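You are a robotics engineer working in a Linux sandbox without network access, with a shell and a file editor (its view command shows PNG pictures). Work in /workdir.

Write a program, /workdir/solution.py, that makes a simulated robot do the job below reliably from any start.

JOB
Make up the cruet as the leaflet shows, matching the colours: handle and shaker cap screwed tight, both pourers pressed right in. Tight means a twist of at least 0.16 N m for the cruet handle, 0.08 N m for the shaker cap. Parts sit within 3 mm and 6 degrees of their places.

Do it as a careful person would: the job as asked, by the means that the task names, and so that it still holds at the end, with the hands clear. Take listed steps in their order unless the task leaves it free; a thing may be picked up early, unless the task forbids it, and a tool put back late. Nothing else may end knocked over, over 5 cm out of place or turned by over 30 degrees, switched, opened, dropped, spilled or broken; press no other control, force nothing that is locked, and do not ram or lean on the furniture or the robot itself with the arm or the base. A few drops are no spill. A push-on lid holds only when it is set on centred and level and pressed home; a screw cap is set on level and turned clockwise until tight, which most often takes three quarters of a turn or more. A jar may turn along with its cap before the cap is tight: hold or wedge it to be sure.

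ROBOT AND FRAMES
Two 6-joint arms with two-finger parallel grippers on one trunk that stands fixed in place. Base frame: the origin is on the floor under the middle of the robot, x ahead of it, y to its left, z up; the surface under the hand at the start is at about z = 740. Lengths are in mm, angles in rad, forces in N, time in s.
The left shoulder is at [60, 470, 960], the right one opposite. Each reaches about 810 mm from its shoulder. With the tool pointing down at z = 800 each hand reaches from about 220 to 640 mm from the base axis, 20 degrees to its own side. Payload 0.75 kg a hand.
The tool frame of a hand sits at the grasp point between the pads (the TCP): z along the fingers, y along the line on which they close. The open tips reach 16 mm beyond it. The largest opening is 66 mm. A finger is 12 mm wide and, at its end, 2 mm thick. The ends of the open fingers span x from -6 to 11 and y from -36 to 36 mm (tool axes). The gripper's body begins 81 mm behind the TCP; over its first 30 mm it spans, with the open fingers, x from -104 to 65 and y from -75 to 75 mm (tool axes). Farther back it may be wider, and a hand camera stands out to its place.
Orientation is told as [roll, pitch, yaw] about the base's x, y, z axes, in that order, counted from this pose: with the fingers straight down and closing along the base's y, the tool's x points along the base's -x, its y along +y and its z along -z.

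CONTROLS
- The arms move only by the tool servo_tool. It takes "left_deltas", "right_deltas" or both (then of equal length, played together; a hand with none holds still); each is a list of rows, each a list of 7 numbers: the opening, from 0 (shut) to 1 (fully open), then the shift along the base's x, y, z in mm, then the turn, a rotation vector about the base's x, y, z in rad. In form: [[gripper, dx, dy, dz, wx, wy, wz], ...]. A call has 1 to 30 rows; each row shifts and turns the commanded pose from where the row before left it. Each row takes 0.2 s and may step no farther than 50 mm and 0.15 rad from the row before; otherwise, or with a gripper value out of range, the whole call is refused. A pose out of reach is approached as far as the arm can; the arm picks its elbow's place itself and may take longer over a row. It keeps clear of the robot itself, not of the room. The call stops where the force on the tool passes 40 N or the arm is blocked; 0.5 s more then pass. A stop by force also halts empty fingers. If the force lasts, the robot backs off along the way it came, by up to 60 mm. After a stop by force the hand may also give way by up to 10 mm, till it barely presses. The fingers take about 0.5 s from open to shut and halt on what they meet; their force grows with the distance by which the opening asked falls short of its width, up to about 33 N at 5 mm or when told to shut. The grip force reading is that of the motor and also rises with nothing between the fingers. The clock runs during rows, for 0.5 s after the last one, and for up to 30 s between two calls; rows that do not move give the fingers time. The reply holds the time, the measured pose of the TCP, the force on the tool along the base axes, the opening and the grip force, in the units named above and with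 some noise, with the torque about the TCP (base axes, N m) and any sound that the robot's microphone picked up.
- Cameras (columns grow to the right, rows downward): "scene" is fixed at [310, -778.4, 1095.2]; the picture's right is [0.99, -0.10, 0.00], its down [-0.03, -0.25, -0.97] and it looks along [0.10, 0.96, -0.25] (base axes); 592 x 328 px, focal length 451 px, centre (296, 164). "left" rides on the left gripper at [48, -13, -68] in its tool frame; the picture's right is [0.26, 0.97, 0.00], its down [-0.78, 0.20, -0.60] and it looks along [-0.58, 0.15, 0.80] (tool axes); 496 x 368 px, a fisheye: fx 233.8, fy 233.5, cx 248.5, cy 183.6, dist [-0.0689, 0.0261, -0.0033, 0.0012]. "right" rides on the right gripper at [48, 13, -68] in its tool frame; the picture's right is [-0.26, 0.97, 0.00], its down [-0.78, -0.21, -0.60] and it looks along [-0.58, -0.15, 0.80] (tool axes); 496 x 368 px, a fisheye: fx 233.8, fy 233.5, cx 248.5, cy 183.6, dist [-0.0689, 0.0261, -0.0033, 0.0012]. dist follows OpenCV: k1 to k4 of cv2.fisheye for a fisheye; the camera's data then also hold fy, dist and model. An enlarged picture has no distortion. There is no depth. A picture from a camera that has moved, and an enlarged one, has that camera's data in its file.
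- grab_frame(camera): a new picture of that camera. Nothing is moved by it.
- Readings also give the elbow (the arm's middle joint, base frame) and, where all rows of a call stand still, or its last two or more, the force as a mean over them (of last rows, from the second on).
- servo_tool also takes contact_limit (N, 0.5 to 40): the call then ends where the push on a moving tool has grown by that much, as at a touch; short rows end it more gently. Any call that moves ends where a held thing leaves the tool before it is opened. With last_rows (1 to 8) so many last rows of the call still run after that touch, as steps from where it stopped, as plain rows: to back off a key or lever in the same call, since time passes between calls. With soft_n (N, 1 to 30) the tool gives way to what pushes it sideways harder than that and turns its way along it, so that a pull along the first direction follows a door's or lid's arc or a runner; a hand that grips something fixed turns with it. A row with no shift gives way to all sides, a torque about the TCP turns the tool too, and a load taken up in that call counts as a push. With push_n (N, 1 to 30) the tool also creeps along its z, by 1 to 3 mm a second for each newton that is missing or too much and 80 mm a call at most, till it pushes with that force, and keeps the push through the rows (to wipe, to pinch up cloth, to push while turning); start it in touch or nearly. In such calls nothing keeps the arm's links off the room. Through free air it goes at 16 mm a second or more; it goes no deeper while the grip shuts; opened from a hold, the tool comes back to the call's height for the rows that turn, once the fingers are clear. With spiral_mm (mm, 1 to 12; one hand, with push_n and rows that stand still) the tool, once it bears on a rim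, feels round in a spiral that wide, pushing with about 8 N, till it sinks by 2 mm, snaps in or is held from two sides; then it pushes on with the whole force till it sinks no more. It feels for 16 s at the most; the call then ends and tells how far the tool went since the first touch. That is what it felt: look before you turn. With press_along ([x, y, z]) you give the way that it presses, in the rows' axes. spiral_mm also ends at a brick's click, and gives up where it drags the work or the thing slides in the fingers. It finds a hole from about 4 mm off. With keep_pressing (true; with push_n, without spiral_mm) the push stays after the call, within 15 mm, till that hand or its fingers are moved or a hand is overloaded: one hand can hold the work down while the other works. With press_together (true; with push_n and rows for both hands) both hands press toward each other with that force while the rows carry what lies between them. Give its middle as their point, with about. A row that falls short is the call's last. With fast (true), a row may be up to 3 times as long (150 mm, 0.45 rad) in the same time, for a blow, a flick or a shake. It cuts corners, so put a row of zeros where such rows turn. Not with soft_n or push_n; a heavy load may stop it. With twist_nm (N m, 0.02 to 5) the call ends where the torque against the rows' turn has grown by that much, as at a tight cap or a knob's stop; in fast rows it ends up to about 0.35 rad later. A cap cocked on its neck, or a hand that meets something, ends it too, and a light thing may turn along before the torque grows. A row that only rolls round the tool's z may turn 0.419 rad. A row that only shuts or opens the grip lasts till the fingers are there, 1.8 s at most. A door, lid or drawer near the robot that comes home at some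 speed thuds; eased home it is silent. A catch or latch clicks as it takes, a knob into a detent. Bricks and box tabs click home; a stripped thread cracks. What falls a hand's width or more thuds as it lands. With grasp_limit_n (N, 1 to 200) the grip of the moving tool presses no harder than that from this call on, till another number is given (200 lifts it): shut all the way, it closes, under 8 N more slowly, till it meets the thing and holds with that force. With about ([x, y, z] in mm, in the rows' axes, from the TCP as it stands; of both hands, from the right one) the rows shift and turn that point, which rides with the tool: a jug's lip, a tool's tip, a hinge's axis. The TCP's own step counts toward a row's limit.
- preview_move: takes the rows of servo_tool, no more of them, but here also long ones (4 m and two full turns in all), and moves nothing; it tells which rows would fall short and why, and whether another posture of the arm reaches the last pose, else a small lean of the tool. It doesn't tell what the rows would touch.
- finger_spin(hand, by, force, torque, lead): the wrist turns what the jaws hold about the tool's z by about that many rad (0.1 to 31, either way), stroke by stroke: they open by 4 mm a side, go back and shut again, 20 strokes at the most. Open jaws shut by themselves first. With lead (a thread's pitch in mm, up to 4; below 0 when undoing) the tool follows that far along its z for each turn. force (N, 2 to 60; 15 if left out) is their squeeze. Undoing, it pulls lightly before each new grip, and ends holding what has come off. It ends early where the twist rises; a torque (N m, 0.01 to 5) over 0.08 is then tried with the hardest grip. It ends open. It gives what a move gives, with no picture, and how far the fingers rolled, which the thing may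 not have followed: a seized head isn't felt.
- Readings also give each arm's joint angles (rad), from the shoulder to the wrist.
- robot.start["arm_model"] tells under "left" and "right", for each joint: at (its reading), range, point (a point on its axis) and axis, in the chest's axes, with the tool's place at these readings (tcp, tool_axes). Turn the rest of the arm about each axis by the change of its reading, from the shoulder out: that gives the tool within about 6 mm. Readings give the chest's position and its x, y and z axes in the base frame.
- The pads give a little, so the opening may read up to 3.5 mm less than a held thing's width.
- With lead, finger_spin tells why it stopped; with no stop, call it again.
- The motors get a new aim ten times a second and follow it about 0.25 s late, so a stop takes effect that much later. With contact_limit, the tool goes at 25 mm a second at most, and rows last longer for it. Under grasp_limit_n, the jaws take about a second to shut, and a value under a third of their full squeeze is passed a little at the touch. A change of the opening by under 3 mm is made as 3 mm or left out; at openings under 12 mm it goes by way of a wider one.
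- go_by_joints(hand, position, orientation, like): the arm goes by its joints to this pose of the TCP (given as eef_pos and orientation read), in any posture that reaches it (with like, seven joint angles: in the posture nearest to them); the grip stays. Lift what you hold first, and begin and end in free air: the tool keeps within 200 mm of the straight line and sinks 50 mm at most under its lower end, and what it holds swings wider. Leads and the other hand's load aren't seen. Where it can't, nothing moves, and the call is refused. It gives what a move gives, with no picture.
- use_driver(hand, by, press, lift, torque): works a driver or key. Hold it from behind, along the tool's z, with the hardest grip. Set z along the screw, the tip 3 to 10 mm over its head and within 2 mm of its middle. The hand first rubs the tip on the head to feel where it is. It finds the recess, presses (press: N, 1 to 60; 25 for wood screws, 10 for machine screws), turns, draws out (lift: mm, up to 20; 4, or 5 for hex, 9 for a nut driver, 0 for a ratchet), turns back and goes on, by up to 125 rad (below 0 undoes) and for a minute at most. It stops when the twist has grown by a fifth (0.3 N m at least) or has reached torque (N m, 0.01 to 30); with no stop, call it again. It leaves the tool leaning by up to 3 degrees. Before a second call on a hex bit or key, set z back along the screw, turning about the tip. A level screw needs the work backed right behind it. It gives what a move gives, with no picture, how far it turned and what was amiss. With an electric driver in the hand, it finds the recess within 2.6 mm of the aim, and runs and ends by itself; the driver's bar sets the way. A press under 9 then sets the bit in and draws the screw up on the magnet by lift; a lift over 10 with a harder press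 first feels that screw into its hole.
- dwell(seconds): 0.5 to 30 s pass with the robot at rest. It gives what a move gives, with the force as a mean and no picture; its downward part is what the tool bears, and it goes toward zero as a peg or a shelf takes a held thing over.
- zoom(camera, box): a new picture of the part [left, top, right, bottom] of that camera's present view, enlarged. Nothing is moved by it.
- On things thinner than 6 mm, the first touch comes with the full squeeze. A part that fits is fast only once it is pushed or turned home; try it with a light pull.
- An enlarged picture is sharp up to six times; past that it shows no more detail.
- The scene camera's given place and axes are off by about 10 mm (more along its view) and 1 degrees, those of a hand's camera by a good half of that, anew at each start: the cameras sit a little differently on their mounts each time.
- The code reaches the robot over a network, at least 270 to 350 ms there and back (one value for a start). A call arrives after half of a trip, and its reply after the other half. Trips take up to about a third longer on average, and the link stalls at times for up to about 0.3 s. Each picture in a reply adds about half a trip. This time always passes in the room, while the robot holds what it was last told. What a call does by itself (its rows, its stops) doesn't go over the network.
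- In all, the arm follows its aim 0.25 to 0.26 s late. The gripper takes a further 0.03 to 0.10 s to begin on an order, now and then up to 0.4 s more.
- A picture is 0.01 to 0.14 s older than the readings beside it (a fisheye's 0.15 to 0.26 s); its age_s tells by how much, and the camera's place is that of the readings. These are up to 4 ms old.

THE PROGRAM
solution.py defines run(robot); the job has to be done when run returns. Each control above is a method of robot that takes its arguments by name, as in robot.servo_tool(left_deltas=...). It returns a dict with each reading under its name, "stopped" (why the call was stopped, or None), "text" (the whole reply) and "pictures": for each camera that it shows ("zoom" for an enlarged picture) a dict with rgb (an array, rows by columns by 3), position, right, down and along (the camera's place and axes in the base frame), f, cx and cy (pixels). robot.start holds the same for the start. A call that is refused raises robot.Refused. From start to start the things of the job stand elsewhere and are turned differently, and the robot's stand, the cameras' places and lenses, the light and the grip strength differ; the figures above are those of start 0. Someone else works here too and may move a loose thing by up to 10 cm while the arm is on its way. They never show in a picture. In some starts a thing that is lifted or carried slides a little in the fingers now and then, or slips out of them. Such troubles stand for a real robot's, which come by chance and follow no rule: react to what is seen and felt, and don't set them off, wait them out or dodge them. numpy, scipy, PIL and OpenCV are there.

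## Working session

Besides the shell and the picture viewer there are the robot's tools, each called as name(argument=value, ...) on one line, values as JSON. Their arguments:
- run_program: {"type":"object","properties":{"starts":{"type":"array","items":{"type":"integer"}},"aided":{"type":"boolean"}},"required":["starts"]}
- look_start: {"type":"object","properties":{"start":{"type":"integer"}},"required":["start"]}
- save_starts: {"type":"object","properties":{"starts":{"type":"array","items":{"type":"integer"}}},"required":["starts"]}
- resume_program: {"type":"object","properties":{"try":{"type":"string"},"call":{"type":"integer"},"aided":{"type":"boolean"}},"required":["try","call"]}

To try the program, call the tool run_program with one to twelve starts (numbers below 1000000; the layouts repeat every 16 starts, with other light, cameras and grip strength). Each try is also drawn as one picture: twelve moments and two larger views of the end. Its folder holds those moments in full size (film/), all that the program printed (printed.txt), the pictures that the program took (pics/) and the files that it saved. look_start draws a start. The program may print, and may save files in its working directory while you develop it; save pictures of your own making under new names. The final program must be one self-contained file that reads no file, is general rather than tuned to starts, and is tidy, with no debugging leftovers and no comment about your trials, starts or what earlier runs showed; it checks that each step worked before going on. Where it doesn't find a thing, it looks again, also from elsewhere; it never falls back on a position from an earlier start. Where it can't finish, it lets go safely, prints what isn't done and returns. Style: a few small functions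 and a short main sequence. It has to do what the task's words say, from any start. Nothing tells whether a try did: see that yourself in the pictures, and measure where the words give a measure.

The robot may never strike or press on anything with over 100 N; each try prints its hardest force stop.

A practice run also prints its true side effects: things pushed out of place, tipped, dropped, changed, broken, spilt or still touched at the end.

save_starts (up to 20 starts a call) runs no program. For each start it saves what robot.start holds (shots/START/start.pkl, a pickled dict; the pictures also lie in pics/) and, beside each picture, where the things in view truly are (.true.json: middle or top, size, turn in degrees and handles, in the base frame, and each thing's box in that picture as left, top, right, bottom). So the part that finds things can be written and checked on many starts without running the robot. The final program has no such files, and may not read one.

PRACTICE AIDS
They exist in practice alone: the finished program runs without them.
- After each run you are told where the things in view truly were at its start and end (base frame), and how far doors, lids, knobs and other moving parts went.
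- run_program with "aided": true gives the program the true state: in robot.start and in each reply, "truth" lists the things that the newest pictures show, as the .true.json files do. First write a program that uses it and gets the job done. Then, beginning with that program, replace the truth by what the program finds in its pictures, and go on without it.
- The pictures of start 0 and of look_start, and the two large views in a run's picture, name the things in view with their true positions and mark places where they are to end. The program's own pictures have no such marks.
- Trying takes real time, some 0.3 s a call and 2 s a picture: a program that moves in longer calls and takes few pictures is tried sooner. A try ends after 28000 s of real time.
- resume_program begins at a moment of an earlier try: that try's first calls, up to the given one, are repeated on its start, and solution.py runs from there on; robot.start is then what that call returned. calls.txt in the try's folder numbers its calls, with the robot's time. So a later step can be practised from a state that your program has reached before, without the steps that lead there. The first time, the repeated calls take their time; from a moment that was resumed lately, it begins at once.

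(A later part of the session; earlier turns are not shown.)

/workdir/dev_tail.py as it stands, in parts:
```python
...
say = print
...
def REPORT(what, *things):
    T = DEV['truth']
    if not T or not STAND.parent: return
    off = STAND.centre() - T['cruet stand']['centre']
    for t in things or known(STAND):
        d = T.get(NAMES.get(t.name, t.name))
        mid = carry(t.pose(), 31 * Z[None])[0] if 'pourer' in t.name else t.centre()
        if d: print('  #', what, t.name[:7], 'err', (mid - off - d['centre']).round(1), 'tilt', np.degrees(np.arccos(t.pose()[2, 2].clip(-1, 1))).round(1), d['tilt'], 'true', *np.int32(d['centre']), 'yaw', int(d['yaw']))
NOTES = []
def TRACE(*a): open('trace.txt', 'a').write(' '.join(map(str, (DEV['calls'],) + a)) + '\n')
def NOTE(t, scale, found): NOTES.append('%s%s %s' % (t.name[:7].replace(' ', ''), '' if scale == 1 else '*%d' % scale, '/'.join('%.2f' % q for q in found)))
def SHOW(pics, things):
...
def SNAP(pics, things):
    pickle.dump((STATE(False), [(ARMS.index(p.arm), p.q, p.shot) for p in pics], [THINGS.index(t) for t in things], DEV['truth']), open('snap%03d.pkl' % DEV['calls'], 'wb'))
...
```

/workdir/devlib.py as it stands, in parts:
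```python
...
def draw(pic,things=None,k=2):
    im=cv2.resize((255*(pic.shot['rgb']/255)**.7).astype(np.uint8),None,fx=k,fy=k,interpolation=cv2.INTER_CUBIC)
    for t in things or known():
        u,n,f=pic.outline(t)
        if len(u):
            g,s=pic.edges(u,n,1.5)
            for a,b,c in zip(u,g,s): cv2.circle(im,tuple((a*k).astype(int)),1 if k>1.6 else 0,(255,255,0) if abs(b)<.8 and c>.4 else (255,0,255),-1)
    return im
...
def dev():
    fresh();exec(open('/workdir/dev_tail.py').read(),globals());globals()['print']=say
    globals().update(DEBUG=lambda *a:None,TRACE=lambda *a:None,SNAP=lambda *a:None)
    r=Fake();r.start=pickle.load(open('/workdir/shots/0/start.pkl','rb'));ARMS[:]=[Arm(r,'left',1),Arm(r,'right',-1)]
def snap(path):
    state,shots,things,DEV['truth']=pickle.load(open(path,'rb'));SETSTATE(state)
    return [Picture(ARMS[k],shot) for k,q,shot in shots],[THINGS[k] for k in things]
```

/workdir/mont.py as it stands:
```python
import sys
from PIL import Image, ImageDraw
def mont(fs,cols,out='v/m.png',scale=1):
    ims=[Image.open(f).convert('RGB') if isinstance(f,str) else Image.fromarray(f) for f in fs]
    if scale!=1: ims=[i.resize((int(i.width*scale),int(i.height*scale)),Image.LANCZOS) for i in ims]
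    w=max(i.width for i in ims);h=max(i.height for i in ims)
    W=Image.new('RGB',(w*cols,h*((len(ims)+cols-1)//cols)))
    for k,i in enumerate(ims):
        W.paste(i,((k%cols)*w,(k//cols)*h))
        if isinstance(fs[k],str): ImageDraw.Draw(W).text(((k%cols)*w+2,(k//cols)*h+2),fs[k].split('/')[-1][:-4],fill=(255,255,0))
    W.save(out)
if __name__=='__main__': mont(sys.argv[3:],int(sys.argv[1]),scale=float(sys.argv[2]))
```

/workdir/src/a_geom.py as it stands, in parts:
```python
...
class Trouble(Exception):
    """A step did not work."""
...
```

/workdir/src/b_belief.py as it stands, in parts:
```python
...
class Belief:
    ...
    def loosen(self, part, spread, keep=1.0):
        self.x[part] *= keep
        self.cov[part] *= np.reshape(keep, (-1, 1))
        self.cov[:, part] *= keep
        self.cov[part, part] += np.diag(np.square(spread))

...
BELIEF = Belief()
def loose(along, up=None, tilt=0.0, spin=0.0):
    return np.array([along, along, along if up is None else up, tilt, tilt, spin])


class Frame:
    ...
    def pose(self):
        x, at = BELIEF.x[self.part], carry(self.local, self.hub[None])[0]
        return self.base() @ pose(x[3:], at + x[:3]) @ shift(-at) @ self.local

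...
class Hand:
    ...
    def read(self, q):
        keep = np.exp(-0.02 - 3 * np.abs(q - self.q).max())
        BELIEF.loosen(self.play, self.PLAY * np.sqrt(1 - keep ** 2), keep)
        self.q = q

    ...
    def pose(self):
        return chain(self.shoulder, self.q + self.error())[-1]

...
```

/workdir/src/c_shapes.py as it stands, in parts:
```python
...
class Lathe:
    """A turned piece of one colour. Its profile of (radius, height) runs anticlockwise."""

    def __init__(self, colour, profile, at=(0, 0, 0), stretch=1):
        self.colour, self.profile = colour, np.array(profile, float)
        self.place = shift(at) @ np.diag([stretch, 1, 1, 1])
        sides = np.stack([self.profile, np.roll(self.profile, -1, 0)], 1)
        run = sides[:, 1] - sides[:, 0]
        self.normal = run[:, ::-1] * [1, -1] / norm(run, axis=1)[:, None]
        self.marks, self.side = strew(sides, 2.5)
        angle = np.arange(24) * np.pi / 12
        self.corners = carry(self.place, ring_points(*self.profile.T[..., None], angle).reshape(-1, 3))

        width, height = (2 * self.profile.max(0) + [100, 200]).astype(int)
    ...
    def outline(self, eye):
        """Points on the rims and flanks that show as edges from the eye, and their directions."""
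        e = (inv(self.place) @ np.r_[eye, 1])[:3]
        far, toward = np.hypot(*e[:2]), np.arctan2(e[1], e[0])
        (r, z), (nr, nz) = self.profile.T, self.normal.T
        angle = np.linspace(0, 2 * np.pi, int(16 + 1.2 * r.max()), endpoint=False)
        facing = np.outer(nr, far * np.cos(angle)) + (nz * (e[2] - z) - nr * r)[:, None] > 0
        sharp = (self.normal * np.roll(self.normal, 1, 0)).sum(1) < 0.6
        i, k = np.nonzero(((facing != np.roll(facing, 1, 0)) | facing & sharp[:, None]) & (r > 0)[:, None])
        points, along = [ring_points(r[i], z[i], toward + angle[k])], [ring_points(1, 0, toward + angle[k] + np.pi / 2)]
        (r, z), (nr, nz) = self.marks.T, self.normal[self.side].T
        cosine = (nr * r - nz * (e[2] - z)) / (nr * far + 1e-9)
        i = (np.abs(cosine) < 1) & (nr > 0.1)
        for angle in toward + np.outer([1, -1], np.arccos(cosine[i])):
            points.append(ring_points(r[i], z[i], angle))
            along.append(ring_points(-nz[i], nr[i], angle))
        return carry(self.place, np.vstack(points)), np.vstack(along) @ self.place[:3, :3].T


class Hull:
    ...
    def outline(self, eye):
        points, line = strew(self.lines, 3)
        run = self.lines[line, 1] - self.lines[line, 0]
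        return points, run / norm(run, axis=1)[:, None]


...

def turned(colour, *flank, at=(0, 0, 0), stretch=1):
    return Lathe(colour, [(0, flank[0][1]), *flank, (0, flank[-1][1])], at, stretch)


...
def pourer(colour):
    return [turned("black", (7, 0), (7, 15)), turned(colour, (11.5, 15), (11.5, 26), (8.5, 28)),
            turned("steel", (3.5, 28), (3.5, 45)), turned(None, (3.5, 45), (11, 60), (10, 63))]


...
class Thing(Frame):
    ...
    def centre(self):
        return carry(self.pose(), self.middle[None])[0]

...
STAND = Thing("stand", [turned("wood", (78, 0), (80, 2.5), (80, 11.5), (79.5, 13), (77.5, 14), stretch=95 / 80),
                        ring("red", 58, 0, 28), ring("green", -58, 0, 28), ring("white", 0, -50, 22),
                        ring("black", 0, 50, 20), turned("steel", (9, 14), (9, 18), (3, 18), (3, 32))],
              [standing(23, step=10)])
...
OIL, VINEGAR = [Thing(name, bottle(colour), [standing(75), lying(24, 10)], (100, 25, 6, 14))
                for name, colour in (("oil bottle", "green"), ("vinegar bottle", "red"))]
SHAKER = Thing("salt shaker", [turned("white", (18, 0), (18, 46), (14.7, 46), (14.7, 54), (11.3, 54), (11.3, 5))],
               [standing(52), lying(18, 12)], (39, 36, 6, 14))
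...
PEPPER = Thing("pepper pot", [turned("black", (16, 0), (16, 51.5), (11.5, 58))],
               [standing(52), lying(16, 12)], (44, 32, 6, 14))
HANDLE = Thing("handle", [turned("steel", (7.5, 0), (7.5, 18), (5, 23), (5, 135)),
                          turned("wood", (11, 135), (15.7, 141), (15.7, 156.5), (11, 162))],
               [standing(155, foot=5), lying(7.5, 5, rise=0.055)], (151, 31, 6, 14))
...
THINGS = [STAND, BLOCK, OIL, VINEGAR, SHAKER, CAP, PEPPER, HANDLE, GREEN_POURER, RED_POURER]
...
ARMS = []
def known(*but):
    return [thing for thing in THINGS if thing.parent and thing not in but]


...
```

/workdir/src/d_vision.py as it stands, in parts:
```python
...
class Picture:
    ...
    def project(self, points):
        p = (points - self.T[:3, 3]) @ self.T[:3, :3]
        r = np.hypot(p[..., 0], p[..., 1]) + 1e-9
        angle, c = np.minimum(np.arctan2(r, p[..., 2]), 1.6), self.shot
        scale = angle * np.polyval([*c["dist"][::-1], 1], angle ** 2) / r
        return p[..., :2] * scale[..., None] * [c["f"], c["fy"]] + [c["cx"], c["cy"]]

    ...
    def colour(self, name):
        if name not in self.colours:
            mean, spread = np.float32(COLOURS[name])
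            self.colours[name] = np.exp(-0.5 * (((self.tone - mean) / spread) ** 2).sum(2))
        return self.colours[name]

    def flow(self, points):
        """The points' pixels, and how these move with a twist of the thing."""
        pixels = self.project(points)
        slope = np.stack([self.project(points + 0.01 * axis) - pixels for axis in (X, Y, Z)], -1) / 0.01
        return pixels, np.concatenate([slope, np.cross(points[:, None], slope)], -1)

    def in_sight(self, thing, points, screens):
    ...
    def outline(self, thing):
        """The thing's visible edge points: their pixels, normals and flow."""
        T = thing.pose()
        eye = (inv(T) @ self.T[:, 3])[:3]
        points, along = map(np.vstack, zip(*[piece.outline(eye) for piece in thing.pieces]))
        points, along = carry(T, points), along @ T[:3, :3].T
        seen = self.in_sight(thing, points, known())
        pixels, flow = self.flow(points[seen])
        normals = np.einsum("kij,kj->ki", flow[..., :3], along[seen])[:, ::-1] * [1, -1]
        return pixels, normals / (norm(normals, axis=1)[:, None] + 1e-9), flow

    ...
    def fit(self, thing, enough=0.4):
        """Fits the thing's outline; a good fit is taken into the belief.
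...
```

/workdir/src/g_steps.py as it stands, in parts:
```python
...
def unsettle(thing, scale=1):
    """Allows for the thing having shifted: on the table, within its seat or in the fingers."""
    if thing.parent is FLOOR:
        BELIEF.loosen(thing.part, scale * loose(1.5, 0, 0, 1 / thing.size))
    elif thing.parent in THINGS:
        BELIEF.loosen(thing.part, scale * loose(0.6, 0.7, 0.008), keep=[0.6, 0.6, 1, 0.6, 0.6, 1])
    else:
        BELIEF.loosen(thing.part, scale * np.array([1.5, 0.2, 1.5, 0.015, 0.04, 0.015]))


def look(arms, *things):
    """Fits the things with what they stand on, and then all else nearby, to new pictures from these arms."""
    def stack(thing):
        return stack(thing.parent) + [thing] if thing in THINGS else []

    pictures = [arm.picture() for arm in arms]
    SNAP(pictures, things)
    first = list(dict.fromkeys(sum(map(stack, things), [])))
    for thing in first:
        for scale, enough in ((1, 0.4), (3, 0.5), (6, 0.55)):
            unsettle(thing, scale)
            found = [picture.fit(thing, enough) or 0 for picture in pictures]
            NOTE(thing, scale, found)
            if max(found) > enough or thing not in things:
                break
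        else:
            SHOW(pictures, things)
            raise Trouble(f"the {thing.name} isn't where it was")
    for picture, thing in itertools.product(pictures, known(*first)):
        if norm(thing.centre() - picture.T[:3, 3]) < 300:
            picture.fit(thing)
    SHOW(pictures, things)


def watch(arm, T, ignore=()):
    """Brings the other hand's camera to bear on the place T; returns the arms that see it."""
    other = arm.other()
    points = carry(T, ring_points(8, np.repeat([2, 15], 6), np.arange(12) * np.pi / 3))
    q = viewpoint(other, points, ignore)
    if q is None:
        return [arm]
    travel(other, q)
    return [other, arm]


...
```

View /workdir/v/m.png

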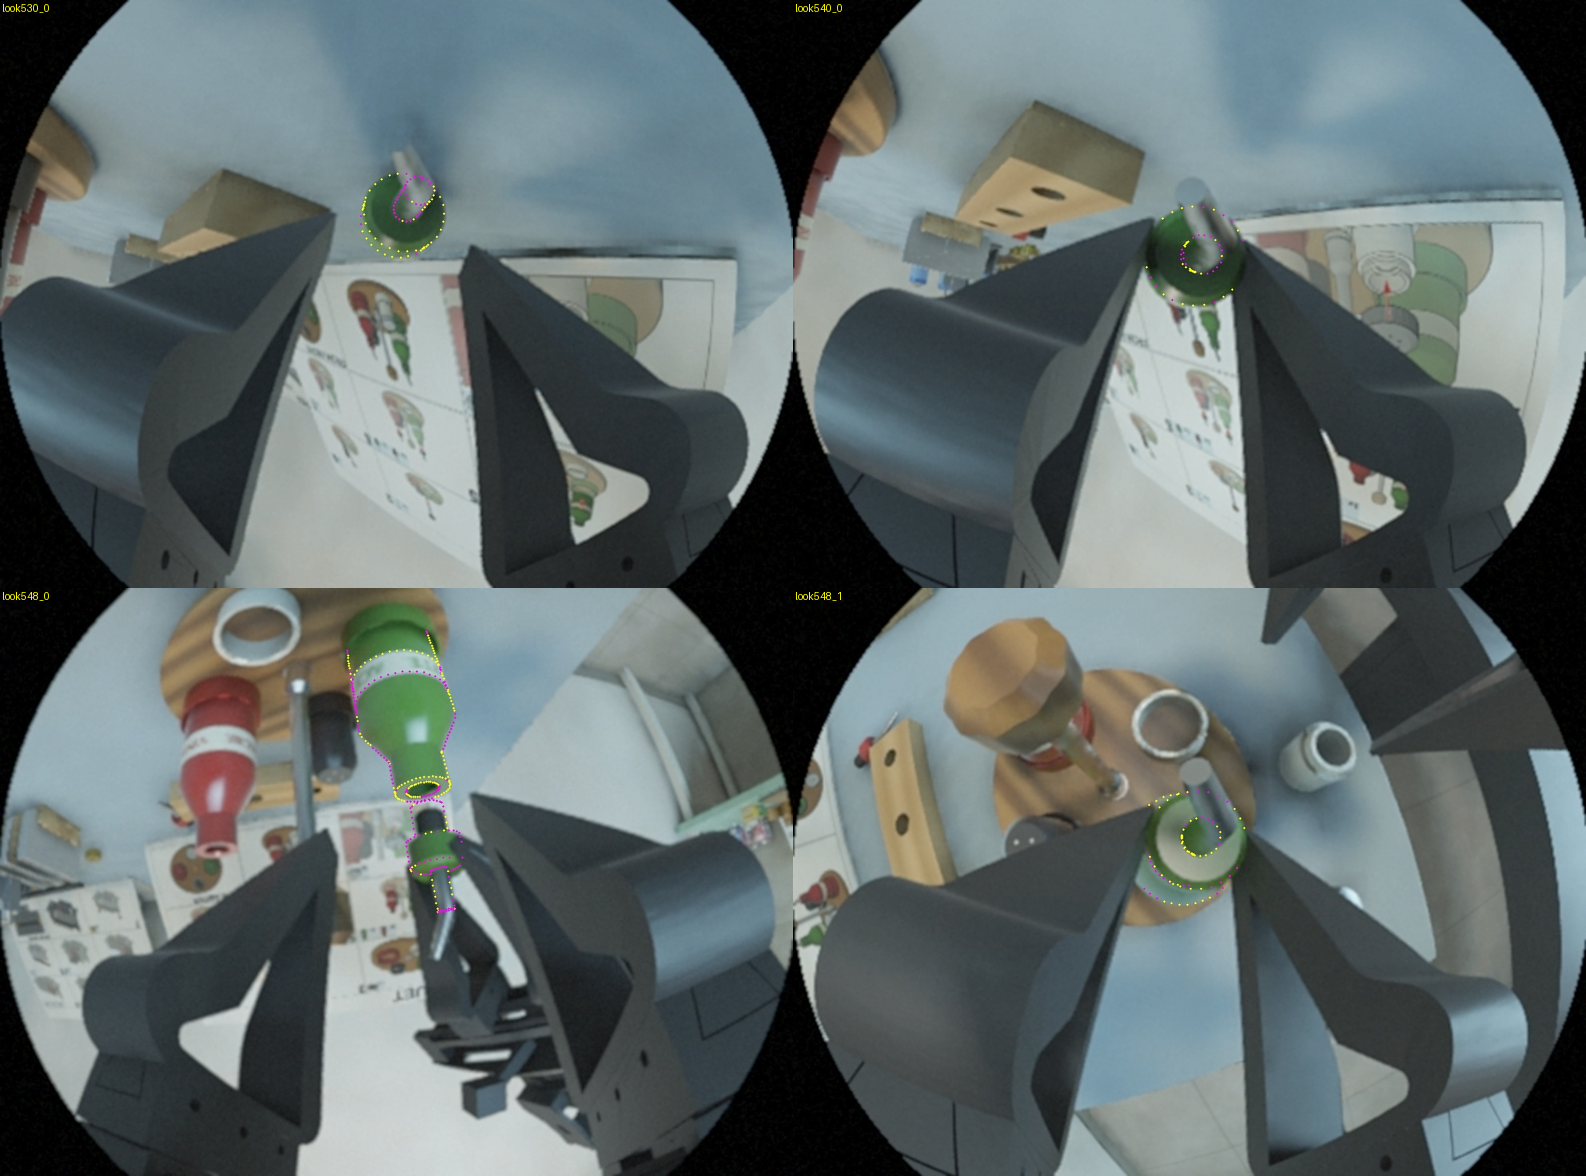

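```bash
cd /workdir; awk '/MARK done red pourer/{f=1} f' runs/029_start24/log.txt | grep -v "still\|# stock" | cut -c1-170 | head -64; grep -B12 -m1 "^Trouble" runs/029_start20/log.txt | cut -c1-170
```

```text
MARK done red pourer call 622 t 1178.5
 fetch salt shaker 2.99
 pick salt shaker right 36 tilt -20.0
  look 629 saltsh 0.61
  look 631 saltsh 0.31 saltsh*3 0.33 saltsh*6 0.32
Trouble with the salt shaker: the salt shaker isn't where it was
MARK trouble call 631 t 1207.5
 fetch salt shaker 2.99
 pick salt shaker right 36 tilt -20.0
  look 665 saltsh 0.26 saltsh*3 0.25 saltsh*6 0.25
Trouble with the salt shaker: the salt shaker isn't where it was
MARK trouble call 665 t 1299.6
 fetch salt shaker 2.99
 pick salt shaker right 36 tilt -20.0
  look 699 saltsh 0.61
  look 701 saltsh 0.57
  # at salt sh err [0.1 1.  0.2] tilt 0.4 0 true 325 50 767 yaw -113
  gap 34.6 32.6 [-4.3 -8.1  1.8]
  off centre -1.1
  look 710 saltsh 0.64
  # lifted salt sh err [0.5 0.9 0.9] tilt 1.1 1 true 325 48 804 yaw -112
  spin 1.0
  route 302
  look 715 stand 0.71/0.65 saltsh 0.55/0.67
  look 718 stand 0.69/0.65 saltsh 0.61/0.67
  # over salt sh err [ 0.4 -0.3  0.3] tilt 0.3 0 true 382 -14 812 yaw -168
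  look 727 stand 0.69/0.66 saltsh 0.68/0.69
  down [ 0.1 -1.1  0.6 -0.1 -0.5 -0. ] [-2.7 -3.5  2.8]
  # down salt sh err [-0.   0.4  0.5] tilt 0.5 0 true 384 -16 781 yaw -168
MARK down salt shaker call 727 t 1431.9
  look 732 stand 0.74/0.63 saltsh 0.68/0.54
  # released salt sh err [ 0.2  0.3 -0.2] tilt 0.4 0 true 383 -15 781 yaw -168
MARK mounted salt shaker call 732 t 1438.5
  off seat 0.8 -0.2 0.2
  # done salt sh err [ 0.2  0.3 -0.2] tilt 0.4 0 true 383 -15 781 yaw -168
MARK done salt shaker call 732 t 1438.5
  route 582
  route 646
 fetch shaker cap 3.04
 pick shaker cap left 37 tilt 15.0
  look 739 shaker 0.00 shaker*3 0.01 shaker*6 0.01
Trouble with the shaker cap: the shaker cap isn't where it was
MARK trouble call 739 t 1465.3
find shaker cap [0.82]
 fetch shaker cap 3.04
 pick shaker cap left 37 tilt 15.0
  look 772 shaker 0.91
  look 774 shaker 0.91
  # at shaker  err [0.5 2.2 0.4] tilt 0.4 0 true 288 92 747 yaw 177
  gap 35.8 33.1 [-0.4  1.5  2. ]
  off centre -0.9
  look 784 shaker 0.77
  # lifted shaker  err [0.9 1.5 0.4] tilt 0.8 1 true 287 95 787 yaw 177
  spin 1.0
  route 357
  look 788 stand 0.59/0.68 saltsh 0.56/0.75 shaker 0.53/0.84
  look 791 stand 0.61/0.70 saltsh 0.54/0.70 shaker 0.51/0.84
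  # over shaker  err [0.3 0.4 0.2] tilt 1.1 0 true 385 -13 825 yaw 149
  look 802 stand 0.59/0.65 saltsh 0.81/0.84 shaker 0.69/0.85
  down [ 0.8  0.2  1.5  1.4 -0.8  3.1] [-0.5 -1.9 10.2]
  # down shaker  err [ 0.8  0.6 -1.8] tilt 1.8 0 true 384 -16 811 yaw 149
MARK down shaker cap call 802 t 1593.8
  look 807 stand 0.63/0.69 saltsh 0.87/0.84 shaker 0.82/0.84
  # released shaker  err [ 0.3  0.6 -0.6] tilt 0.2 0 true 384 -16 811 yaw 149
  # at handle err [ 0.5 -0.2 -0.2] tilt 0.1 0 true 441 31 843 yaw -39
  gap 30.4 25.7 [-3.1  4.3  2.2]
  twisted -130.0 [-7.8  2.5 13.4] [-0.16  0.01  0.14]
  stroke left -15.0 90 110
  route 382
  look 139 stand 0.66 handle 0.52
  look 141 stand 0.71 handle 0.59
  # at handle err [ 0.2 -0.3  0.6] tilt 0.1 0 true 439 34 842 yaw -169
  gap 30.8 26.0 [-3.5  4.5  1.2]
  twisted -109.0 [-7.3  5.6 10.3] [-0.02 -0.06  0.12]
  stroke left -15.0 90 120
  look 156 stand 0.63 handle 0.39 handle*3 0.47 handle*6 0.42
Trouble with the handle: the handle isn't where it was
```

```bash
cd /workdir; ls runs/029_start24/look6[2-6]* runs/029_start24/look7[34]*  runs/029_start20/look15*
```

```text
runs/029_start20/look156_0.jpg
runs/029_start24/look622_0.jpg
runs/029_start24/look622_1.jpg
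runs/029_start24/look629_0.jpg
runs/029_start24/look631_0.jpg
runs/029_start24/look665_0.jpg
runs/029_start24/look732_0.jpg
runs/029_start24/look732_1.jpg
runs/029_start24/look739_0.jpg
```

```bash
cd /workdir; python3 mont.py 2 0.7 runs/029_start24/look631_0.jpg runs/029_start24/look665_0.jpg runs/029_start24/look739_0.jpg runs/029_start20/look156_0.jpg; grep -n "stock salt\|stock shaker\|still salt" runs/029_start24/log.txt
```

```text
14:  # stock salt sh err [-0.7  1.2 -0.1] tilt 0.2 0 true 325 50 767 yaw -113
15:  # stock shaker  err [1.2 1.7 0.4] tilt 0.1 0 true 343 164 747 yaw 170
306:  still salt shaker 0.66
315:  # stock salt sh err [-0.2  1.3  0.2] tilt 0.4 0 true 325 50 767 yaw -113
316:  # stock shaker  err [1.8 1.6 0.4] tilt 0.6 0 true 343 164 747 yaw 170
330:  still salt shaker 0.68
339:  # stock salt sh err [-0.1  1.   0.2] tilt 0.4 0 true 325 50 767 yaw -113
340:  # stock shaker  err [1.7 1.3 0.4] tilt 0.7 0 true 343 164 747 yaw 170
380:  still salt shaker 0.56
391:  # stock salt sh err [ 0.6  0.2 -0.3] tilt 0.2 0 true 383 -15 781 yaw -168
392:  # stock shaker  err [0.4 2.1 0.4] tilt 0.4 0 true 288 92 747 yaw 177
```

View /workdir/v/m.png

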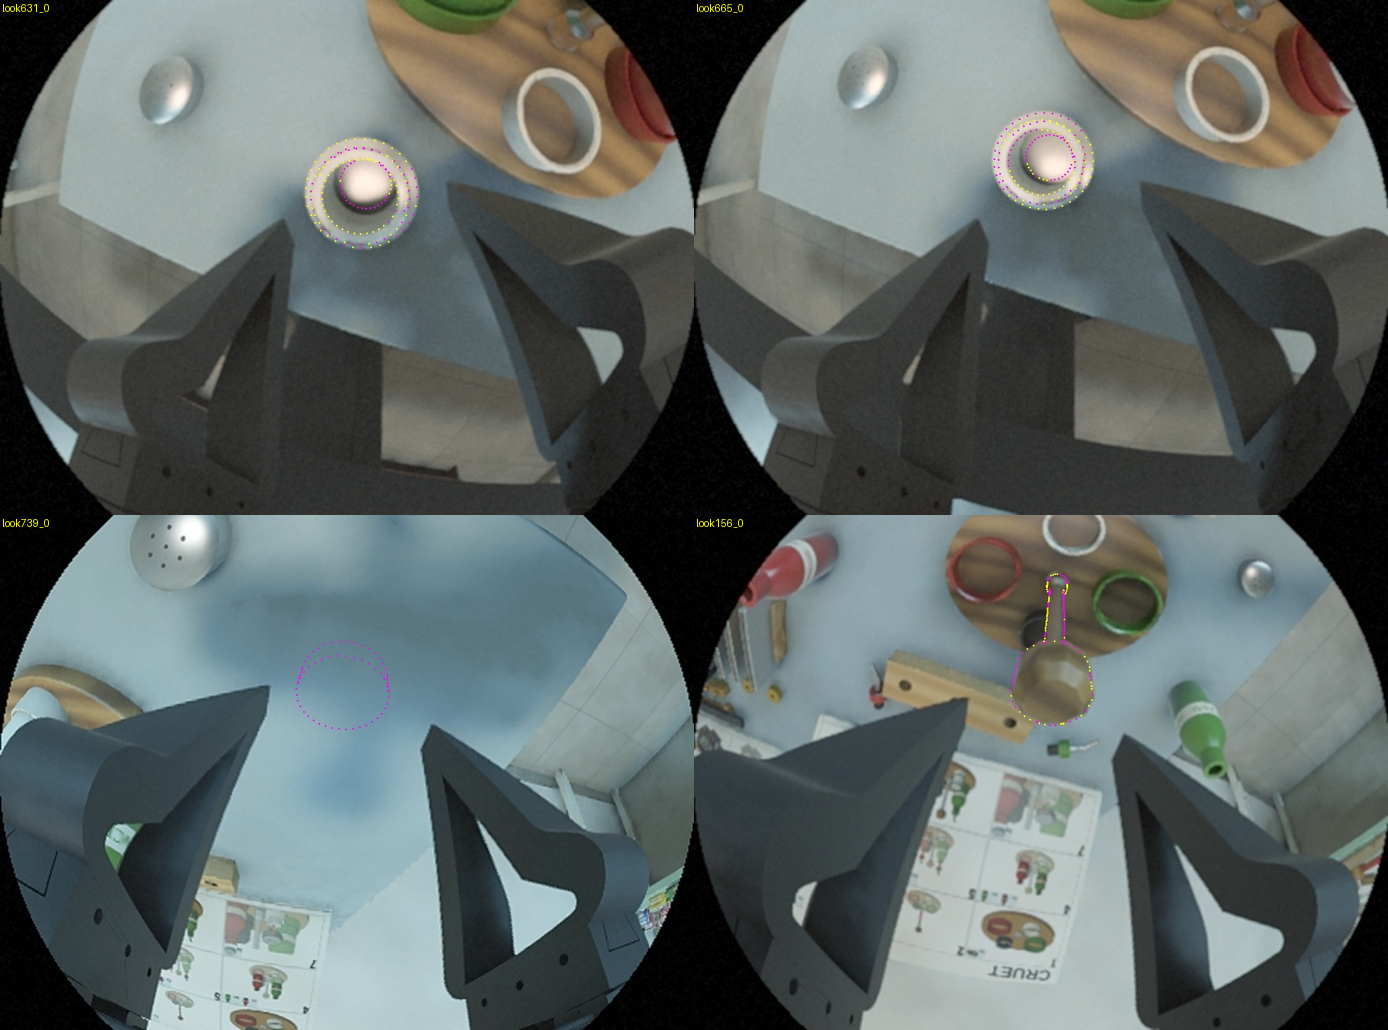

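```bash
cd /workdir; cp -r src src_old3; python3 - <<'E'
import re
def sub(f,a,b):
    s=open('src/'+f).read(); assert s.count(a)==1,(f,a,s.count(a)); open('src/'+f,'w').write(s.replace(a,b))
sub('c_shapes.py','''    """A turned piece of one colour. Its profile of (radius, height) runs anticlockwise."""

    def __init__(self, colour, profile, at=(0, 0, 0), stretch=1):
        self.colour, self.profile = colour, np.array(profile, float)
''','''    """A turned piece of one colour. Its profile of (radius, height) runs anticlockwise; no rim shows at the height `faint`."""

    def __init__(self, colour, profile, at=(0, 0, 0), stretch=1, faint=None):
        self.colour, self.profile, self.faint = colour, np.array(profile, float), faint
''')
sub('c_shapes.py','''        i, k = np.nonzero(((facing != np.roll(facing, 1, 0)) | facing & sharp[:, None]) & (r > 0)[:, None])
''','''        rim = (facing != np.roll(facing, 1, 0)) | facing & sharp[:, None]
        i, k = np.nonzero(rim & ((r > 0) & (z != self.faint))[:, None])
''')
sub('c_shapes.py','''def turned(colour, *flank, at=(0, 0, 0), stretch=1):
    return Lathe(colour, [(0, flank[0][1]), *flank, (0, flank[-1][1])], at, stretch)''','''def turned(colour, *flank, **how):
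    return Lathe(colour, [(0, flank[0][1]), *flank, (0, flank[-1][1])], **how)''')
sub('c_shapes.py','turned("steel", (3.5, 28), (3.5, 45)),','turned("steel", (3.5, 28), (3.5, 45), faint=45),')
sub('c_shapes.py','(11.3, 54), (11.3, 5))],','(11.3, 54), (11.3, 5), faint=5)],')
s=open('src/g_steps.py').read()
a=s.index('def look(arms');b=s.index('def watch(')
s=s[:a]+'''def sight(thing, pictures, scales):
    """Searches ever wider for the thing until each picture shows it clearly; keeps the best match, if it is good enough."""
    x, cov, trials = BELIEF.x, BELIEF.cov, []
    for scale in scales:
        BELIEF.x, BELIEF.cov = x.copy(), cov.copy()
        unsettle(thing, scale)
        enough = 0.28 + 0.12 * np.log(scale)
        found = [picture.fit(thing, enough) for picture in pictures]
        NOTE(thing, scale, found)
        found = np.array([0.28 if quality is None else quality for quality in found])
        trials.append((found.max() > enough, found.mean() - 0.03 * np.log(scale), BELIEF.x, BELIEF.cov))
        if found.min() > 0.55:
            break
    seen, _, BELIEF.x, BELIEF.cov = max(trials, key=lambda trial: trial[:2])
    return seen


def look(arms, *things):
    """Fits the things with what they stand on, and then all else nearby, to new pictures from these arms."""
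    def stack(thing):
        return stack(thing.parent) + [thing] if thing in THINGS else []

    pictures = [arm.picture() for arm in arms]
    SNAP(pictures, things)
    first = list(dict.fromkeys(sum(map(stack, things), [])))
    for thing in first:
        if not sight(thing, pictures, (1, 3, 8) if thing in things else (1, 3)) and thing in things:
            SHOW(pictures, things)
            raise Trouble(f"the {thing.name} isn't where it was")
    for picture, thing in itertools.product(pictures, known(*first)):
        if norm(thing.centre() - picture.T[:3, 3]) < 300:
            picture.fit(thing)
    SHOW(pictures, things)


'''+s[b:]
s=s.replace('scale * np.array([1.5, 0.2, 1.5, 0.015, 0.04, 0.015])','scale * np.array([1.2, 0.2, 1.2, 0.01, 0.03, 0.01])')
open('src/g_steps.py','w').write(s)
sub('../dev_tail.py',"'/'.join('%.2f' % q for q in found)","'/'.join('-' if q is None else '%.2f' % q for q in found)")
E
cat > t14.py <<'E'
exec(open('devlib.py').read())
dev()
SHOW=lambda *a:None
def relook(path,show=False):
    pics,things=snap(path);it=iter(pics)
    for a in ARMS: a.picture=lambda:next(it)
    t0=time.time()
    try: look([p.arm for p in pics],*things); r=''
    except Trouble as e: r='TROUBLE'
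    say(path[-19:-4],r,' '.join(NOTES),'%.1fs'%(time.time()-t0));NOTES.clear()
    REPORT('',*things)
    return [draw(p,things) for p in pics]
if __name__=='__main__':
    ims=[]
    for a in sys.argv[1:]:
        run,ks=a.split(':')
        for k in ks.split(','): ims+=relook('runs/%s/snap%03d.pkl'%(run,int(k)))
    mont(ims[:6],2 if len(ims)<5 else 3,scale=.7 if len(ims)<5 else .55)
E
python3 t14.py 029_start20:548,540,545,554,561,621,156 029_start24:631,665,739 029_start18:366,391,398
```

```text
start20/snap548  stand 0.53/0.67 stand*3 0.52/0.67 oilbot 0.56/0.59 greenp 0.40/0.85 greenp*3 0.57/0.49 greenp*8 0.72/0.43 1.2s
  #  oil bot err [-0.3 -0.2  0.5] tilt 0.3 0 true 415 106 807 yaw -135
  #  green p err [1.  0.9 0.1] tilt 1.7 12 true 411 104 902 yaw 44
start20/snap540  greenp 0.47 greenp*3 0.62 0.2s
  #  green p err [-0.1  0.9  1.2] tilt 87.7 90 true 609 144 787 yaw -144
start20/snap545  stand 0.53/0.67 stand*3 0.52/0.67 oilbot 0.55/- oilbot*3 0.56/- oilbot*8 0.65/- greenp 0.34/0.81 greenp*3 0.65/0.54 greenp*8 0.65/0.41 1.3s
  #  oil bot err [-0.2 -0.3  0.4] tilt 0.1 0 true 415 106 807 yaw -135
  #  green p err [0.8 0.3 0.6] tilt 3.7 12 true 415 105 925 yaw 43
start20/snap554  stand 0.53/0.65 stand*3 0.53/0.65 oilbot 0.58/0.80 greenp 0.48/0.78 greenp*3 0.58/0.64 1.1s
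  #  oil bot err [0.  0.7 0.5] tilt 0.3 0 true 415 105 807 yaw -135
  #  green p err [1.2 0.7 0.7] tilt 0.3 12 true 414 105 890 yaw 44
start20/snap561  stand 0.52/0.68 stand*3 0.52/0.67 oilbot 0.60/- oilbot*3 0.57/0.80 greenp 0.45/0.80 greenp*3 0.60/0.57 1.1s
  #  oil bot err [ 0.2  0.  -0.1] tilt 0.9 0 true 415 106 807 yaw -135
  #  green p err [ 1.   0.9 -0.3] tilt 0.8 13 true 413 104 905 yaw 43
start20/snap621  stand 0.54/0.71 stand*3 0.55/0.71 oilbot 0.50/0.82 oilbot*3 0.57/0.82 greenp 0.37/0.62 greenp*3 0.42/0.48 greenp*8 0.52/0.31 1.2s
  #  oil bot err [0.2 1.1 0.3] tilt 0.4 0 true 415 105 807 yaw -135
  #  green p err [0.3 1.5 0. ] tilt 1.8 14 true 415 107 900 yaw 152
start20/snap156  stand 0.63 handle 0.39 handle*3 0.46 handle*8 0.44 0.3s
  #  handle err [1.5 0.8 0.2] tilt 1.3 0 true 440 37 842 yaw 81
start24/snap631  saltsh 0.67 0.2s
  #  salt sh err [-0.2  1.1  0.2] tilt 0.4 0 true 325 50 767 yaw -113
start24/snap665  saltsh 0.71 0.2s
  #  salt sh err [-0.2  1.   0.2] tilt 0.4 0 true 325 50 767 yaw -113
start24/snap739 TROUBLE shaker 0.00 shaker*3 0.00 shaker*8 0.00 0.1s
  #  shaker  err [57.3 73.5  0.4] tilt 0.7 0 true 288 92 747 yaw 177
start18/snap366 TROUBLE greenp - greenp*3 - greenp*8 - 0.0s
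  #  green p err [-0.5  1.9 -0.9] tilt 87.4 90 true 580 182 787 yaw -7
start18/snap391  stand 0.64/0.77 oilbot 0.75/0.73 greenp 0.75/0.54 greenp*3 0.74/- greenp*8 0.75/- 0.7s
  #  oil bot err [0.1 1.2 0.5] tilt 0.1 0 true 375 79 807 yaw -15
  #  green p err [2.1 1.3 0.5] tilt 1.3 3 true 372 80 905 yaw 26
start18/snap398  stand 0.62/0.86 oilbot 0.78/0.65 greenp 0.72/0.36 greenp*3 0.71/0.47 greenp*8 0.71/0.51 0.8s
  #  oil bot err [0.1 1.2 1. ] tilt 0.8 1 true 375 78 807 yaw -14
  #  green p err [2.1 2.3 0.3] tilt 1.1 4 true 374 76 891 yaw 25
```

```bash
cd /workdir; cat > t15.py <<'E'
exec(open('t14.py').read().split("if __name__")[0])
def crop(p,t,k=8,h=45):
    c=p.project(t.centre()[None])[0].astype(int)
    a=draw(p,[t],k)[(c[1]-h)*k:(c[1]+h)*k,(c[0]-h)*k:(c[0]+h)*k]
    u,n,f=p.outline(t)
    for q in u: cv2.circle(a,tuple(((q-c+h)*k).astype(int)),2,(255,255,0),-1)
    return a
pics,things=snap('runs/029_start20/snap548.pkl');t=things[-1]
for b in (STAND,OIL): sight(b,pics,(1,3))
ims=[]
for k in range(2):
    unsettle(t,6);say(pics[0].fit(t));REPORT('',t)
ims+=[crop(p,t) for p in pics]
say(pics[1].fit(t));REPORT('',t)
for p in pics: p.T=p.arm.camera.pose()
ims+=[crop(p,t) for p in pics]
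mont(ims,2,scale=.8)
E
python3 t15.py
```

```text
0.69135803
  #  green p err [1.1 0.6 0.3] tilt 13.7 12 true 411 104 902 yaw 44
0.72839504
  #  green p err [1.7 0.9 0.1] tilt 14.7 12 true 411 104 902 yaw 44
0.38699183
  #  green p err [1.7 0.9 0.1] tilt 14.7 12 true 411 104 902 yaw 44
```

View /workdir/v/m.png

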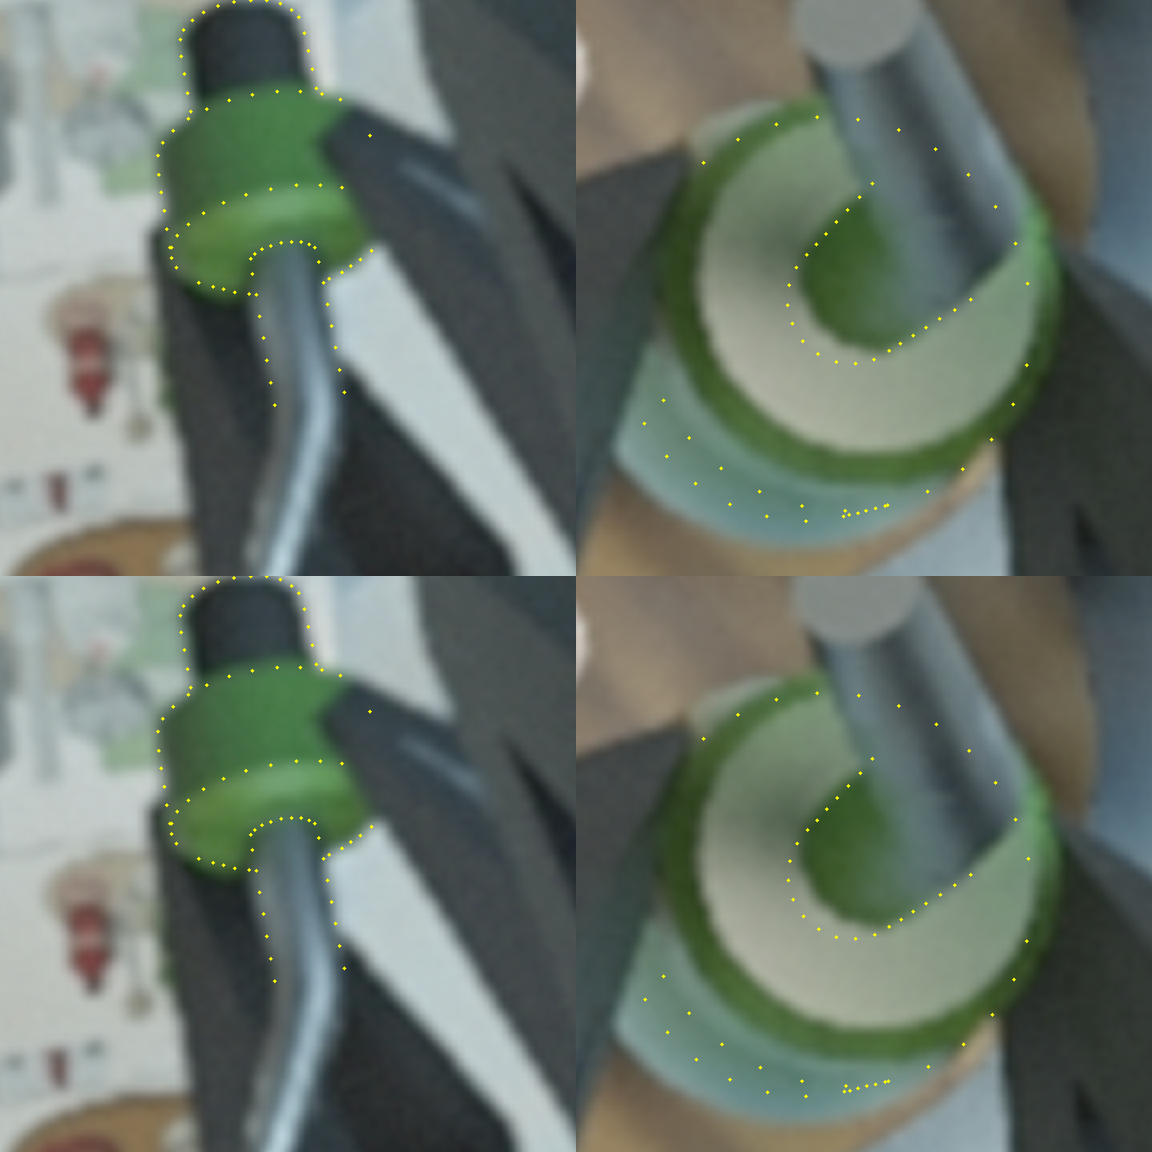

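```bash
cd /workdir; cat > t15.py <<'E'
exec(open('t14.py').read().split("if __name__")[0])
def crop(p,t,k=8,h=45):
    p.T=p.arm.camera.pose()
    c=p.project(t.centre()[None])[0].astype(int)
    a=draw(p,[t],k)[(c[1]-h)*k:(c[1]+h)*k,(c[0]-h)*k:(c[0]+h)*k]
    u,n,f=p.outline(t)
    for q in u: cv2.circle(a,tuple(((q-c+h)*k).astype(int)),2,(255,255,0),-1)
    return a
if __name__=='__main__':
  pics,things=snap('runs/029_start20/snap548.pkl');t=things[-1]
  for b in (STAND,OIL): sight(b,pics,(1,3))
  ims=[]
  say(pics[1].fit(t));REPORT('',t);ims+=[crop(p,t) for p in pics]
  unsettle(t,6);say(pics[0].fit(t));REPORT('',t)
  for k in range(3):
    BELIEF.loosen(t.part,loose(1.5,1.5,0.002,0.002));say(pics[1].fit(t,.1));REPORT('',t)
    say(pics[0].fit(t,.1));REPORT('',t)
  ims+=[crop(p,t) for p in pics]
  mont(ims,2,scale=.7)
E
python3 t15.py
```

```text
0.80487806
  #  green p err [ 1.4  0.6 -0.8] tilt 0.7 12 true 411 104 902 yaw 44
0.7037037
  #  green p err [1.  0.7 0.3] tilt 13.7 12 true 411 104 902 yaw 44
0.4439161
  #  green p err [0.1 0.2 0.1] tilt 13.2 12 true 411 104 902 yaw 44
0.73170733
  #  green p err [-0.   0.3  0.6] tilt 14.0 12 true 411 104 902 yaw 44
0.46963271
  #  green p err [-0.   0.2  0.5] tilt 13.7 12 true 411 104 902 yaw 44
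0.7195122
  #  green p err [-0.   0.3  0.7] tilt 14.1 12 true 411 104 902 yaw 44
0.46126968
  #  green p err [-0.   0.3  0.5] tilt 13.9 12 true 411 104 902 yaw 44
0.70731705
  #  green p err [-0.1  0.3  0.6] tilt 14.1 12 true 411 104 902 yaw 44
```

View /workdir/v/m.png

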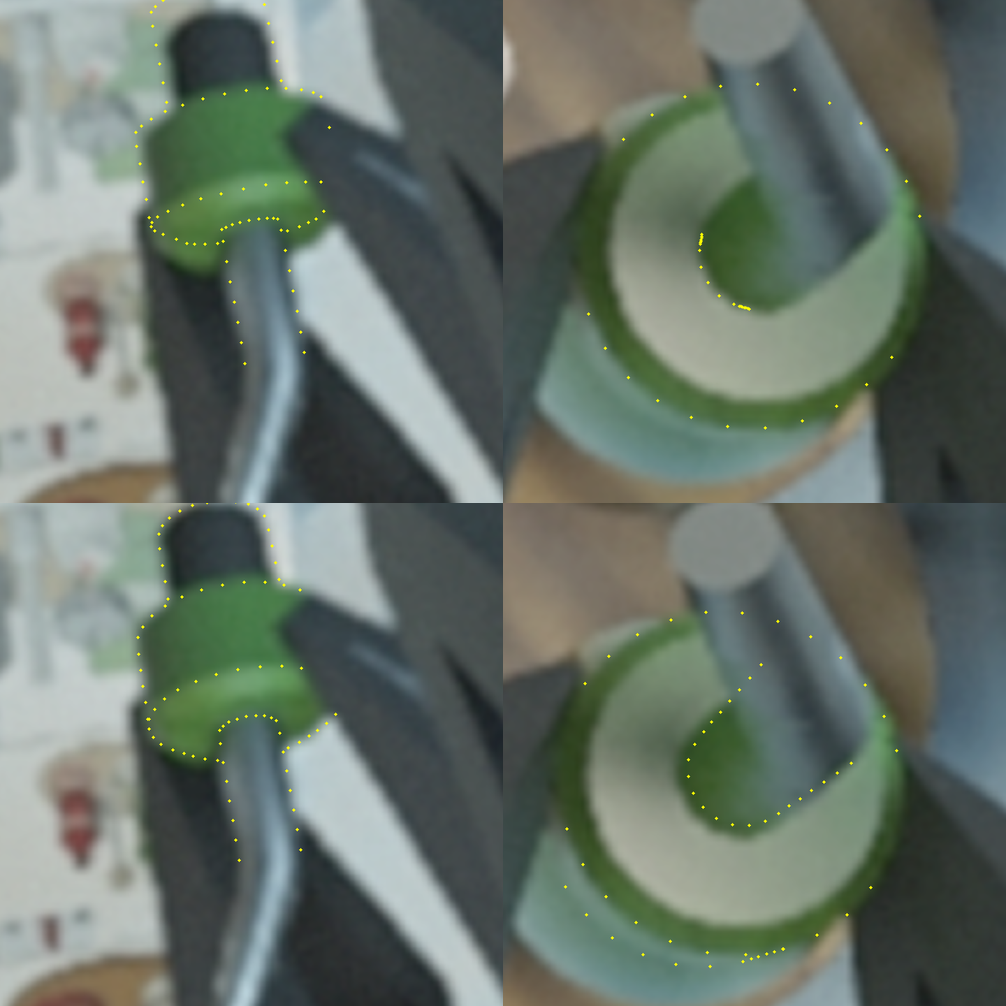

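```bash
cd /workdir; cat > ed.py <<'E'
def sub(f,a,b):
    s=open('/workdir/src/'+f).read(); assert s.count(a)==1,(f,a,s.count(a)); open('/workdir/src/'+f,'w').write(s.replace(a,b))
def between(f,a,b,new):
    s=open('/workdir/src/'+f).read(); i=s.index(a); j=s.index(b,i) if b else len(s); open('/workdir/src/'+f,'w').write(s[:i]+new+s[j:])
E
python3 - <<'E'
from ed import *
sub('d_vision.py','''        """The thing's visible edge points: their pixels, normals and flow."""''','''        """The thing's visible edge points, but for those seen end-on: their pixels, normals and flow."""''')
sub('d_vision.py','''        seen = self.in_sight(thing, points, known())
        pixels, flow''','''        rays = points - self.T[:3, 3]
        seen = self.in_sight(thing, points, known()) & (norm(np.cross(rays, along), axis=1) > 0.3 * norm(rays, axis=1))
        pixels, flow''')
E
python3 t14.py 029_start20:540,548,545,554,561,621 029_start18:366,391,398 | grep -v "oil bot err"
```

```text
start20/snap540  greenp 0.53 greenp*3 0.49 greenp*8 0.57 0.2s
  #  green p err [ 0.8 -0.2  1. ] tilt 87.3 90 true 609 144 787 yaw -144
start20/snap548  stand 0.53/0.67 stand*3 0.53/0.68 oilbot 0.54/0.55 oilbot*3 0.53/0.73 oilbot*8 0.59/0.68 greenp 0.38/0.76 greenp*3 0.56/0.46 greenp*8 0.73/0.49 1.3s
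  #  green p err [0.8 0.7 0. ] tilt 2.1 12 true 411 104 902 yaw 44
start20/snap545  stand 0.53/0.63 stand*3 0.53/0.63 oilbot 0.55/- oilbot*3 0.56/- oilbot*8 0.64/- greenp 0.33/0.79 greenp*3 0.65/0.49 greenp*8 0.62/0.40 1.2s
  #  green p err [0.6 0.1 0.6] tilt 4.8 12 true 415 105 925 yaw 43
start20/snap554  stand 0.53/0.64 stand*3 0.54/0.64 oilbot 0.59/0.79 greenp 0.44/0.70 greenp*3 0.58/0.53 greenp*8 0.54/0.36 1.0s
  #  green p err [1.1 0.8 0.8] tilt 0.5 12 true 414 105 890 yaw 44
start20/snap561  stand 0.52/0.68 stand*3 0.53/0.68 oilbot 0.59/- oilbot*3 0.59/0.83 greenp 0.38/- greenp*3 0.64/0.61 1.0s
  #  green p err [ 0.3  0.6 -0. ] tilt 6.8 13 true 413 104 905 yaw 43
start20/snap621  stand 0.54/0.70 stand*3 0.54/0.70 oilbot 0.51/0.82 oilbot*3 0.55/0.85 greenp 0.38/0.61 greenp*3 0.41/- greenp*8 0.53/0.40 1.1s
  #  green p err [0.4 1.4 0. ] tilt 2.3 14 true 415 107 900 yaw 152
start18/snap366 TROUBLE greenp - greenp*3 - greenp*8 - 0.0s
  #  green p err [-0.5  1.9 -0.9] tilt 87.4 90 true 580 182 787 yaw -7
start18/snap391  stand 0.65/0.78 oilbot 0.75/0.72 greenp 0.74/0.54 greenp*3 0.75/- greenp*8 0.76/- 0.7s
  #  green p err [2.1 1.3 0.5] tilt 1.3 3 true 372 80 905 yaw 26
start18/snap398  stand 0.62/0.85 oilbot 0.78/0.69 greenp 0.72/0.43 greenp*3 0.71/0.41 greenp*8 0.73/0.52 0.7s
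  #  green p err [2.1 2.4 0.3] tilt 1.2 4 true 374 76 891 yaw 25
```

```bash
cd /workdir; cat > t16.py <<'E'
exec(open('t15.py').read().split("if __name__=='__main__':\n  pics")[0])
pics,things=snap('runs/029_start20/snap545.pkl');t=things[-1]
for b in (STAND,OIL): sight(b,pics,(1,))
pics[0].T=pics[0].arm.camera.pose()
a=draw(pics[0],[STAND,OIL,VINEGAR,PEPPER,HANDLE],4)[:800,400:1400]
for ar in ARMS: say(np.round(BELIEF.x[ar.hand.offset],4),np.round(BELIEF.x[ar.hand.play],4),np.round(BELIEF.x[ar.camera.part],3))
mont([a],1)
E
python3 t16.py
```

```text
[-0.0004  0.0051 -0.0075 -0.0059 -0.0032 -0.0057] [-0.0001  0.0002 -0.0001  0.0003 -0.0004  0.0003] [-0.934 -1.623  3.342 -0.012  0.005  0.002]
[ 0.0048 -0.0034  0.0012 -0.0287  0.0114 -0.0336] [ 0.0007  0.0001  0.0002  0.0007 -0.0002  0.    ] [ 2.753 -1.837 -5.71  -0.004  0.007  0.002]
```

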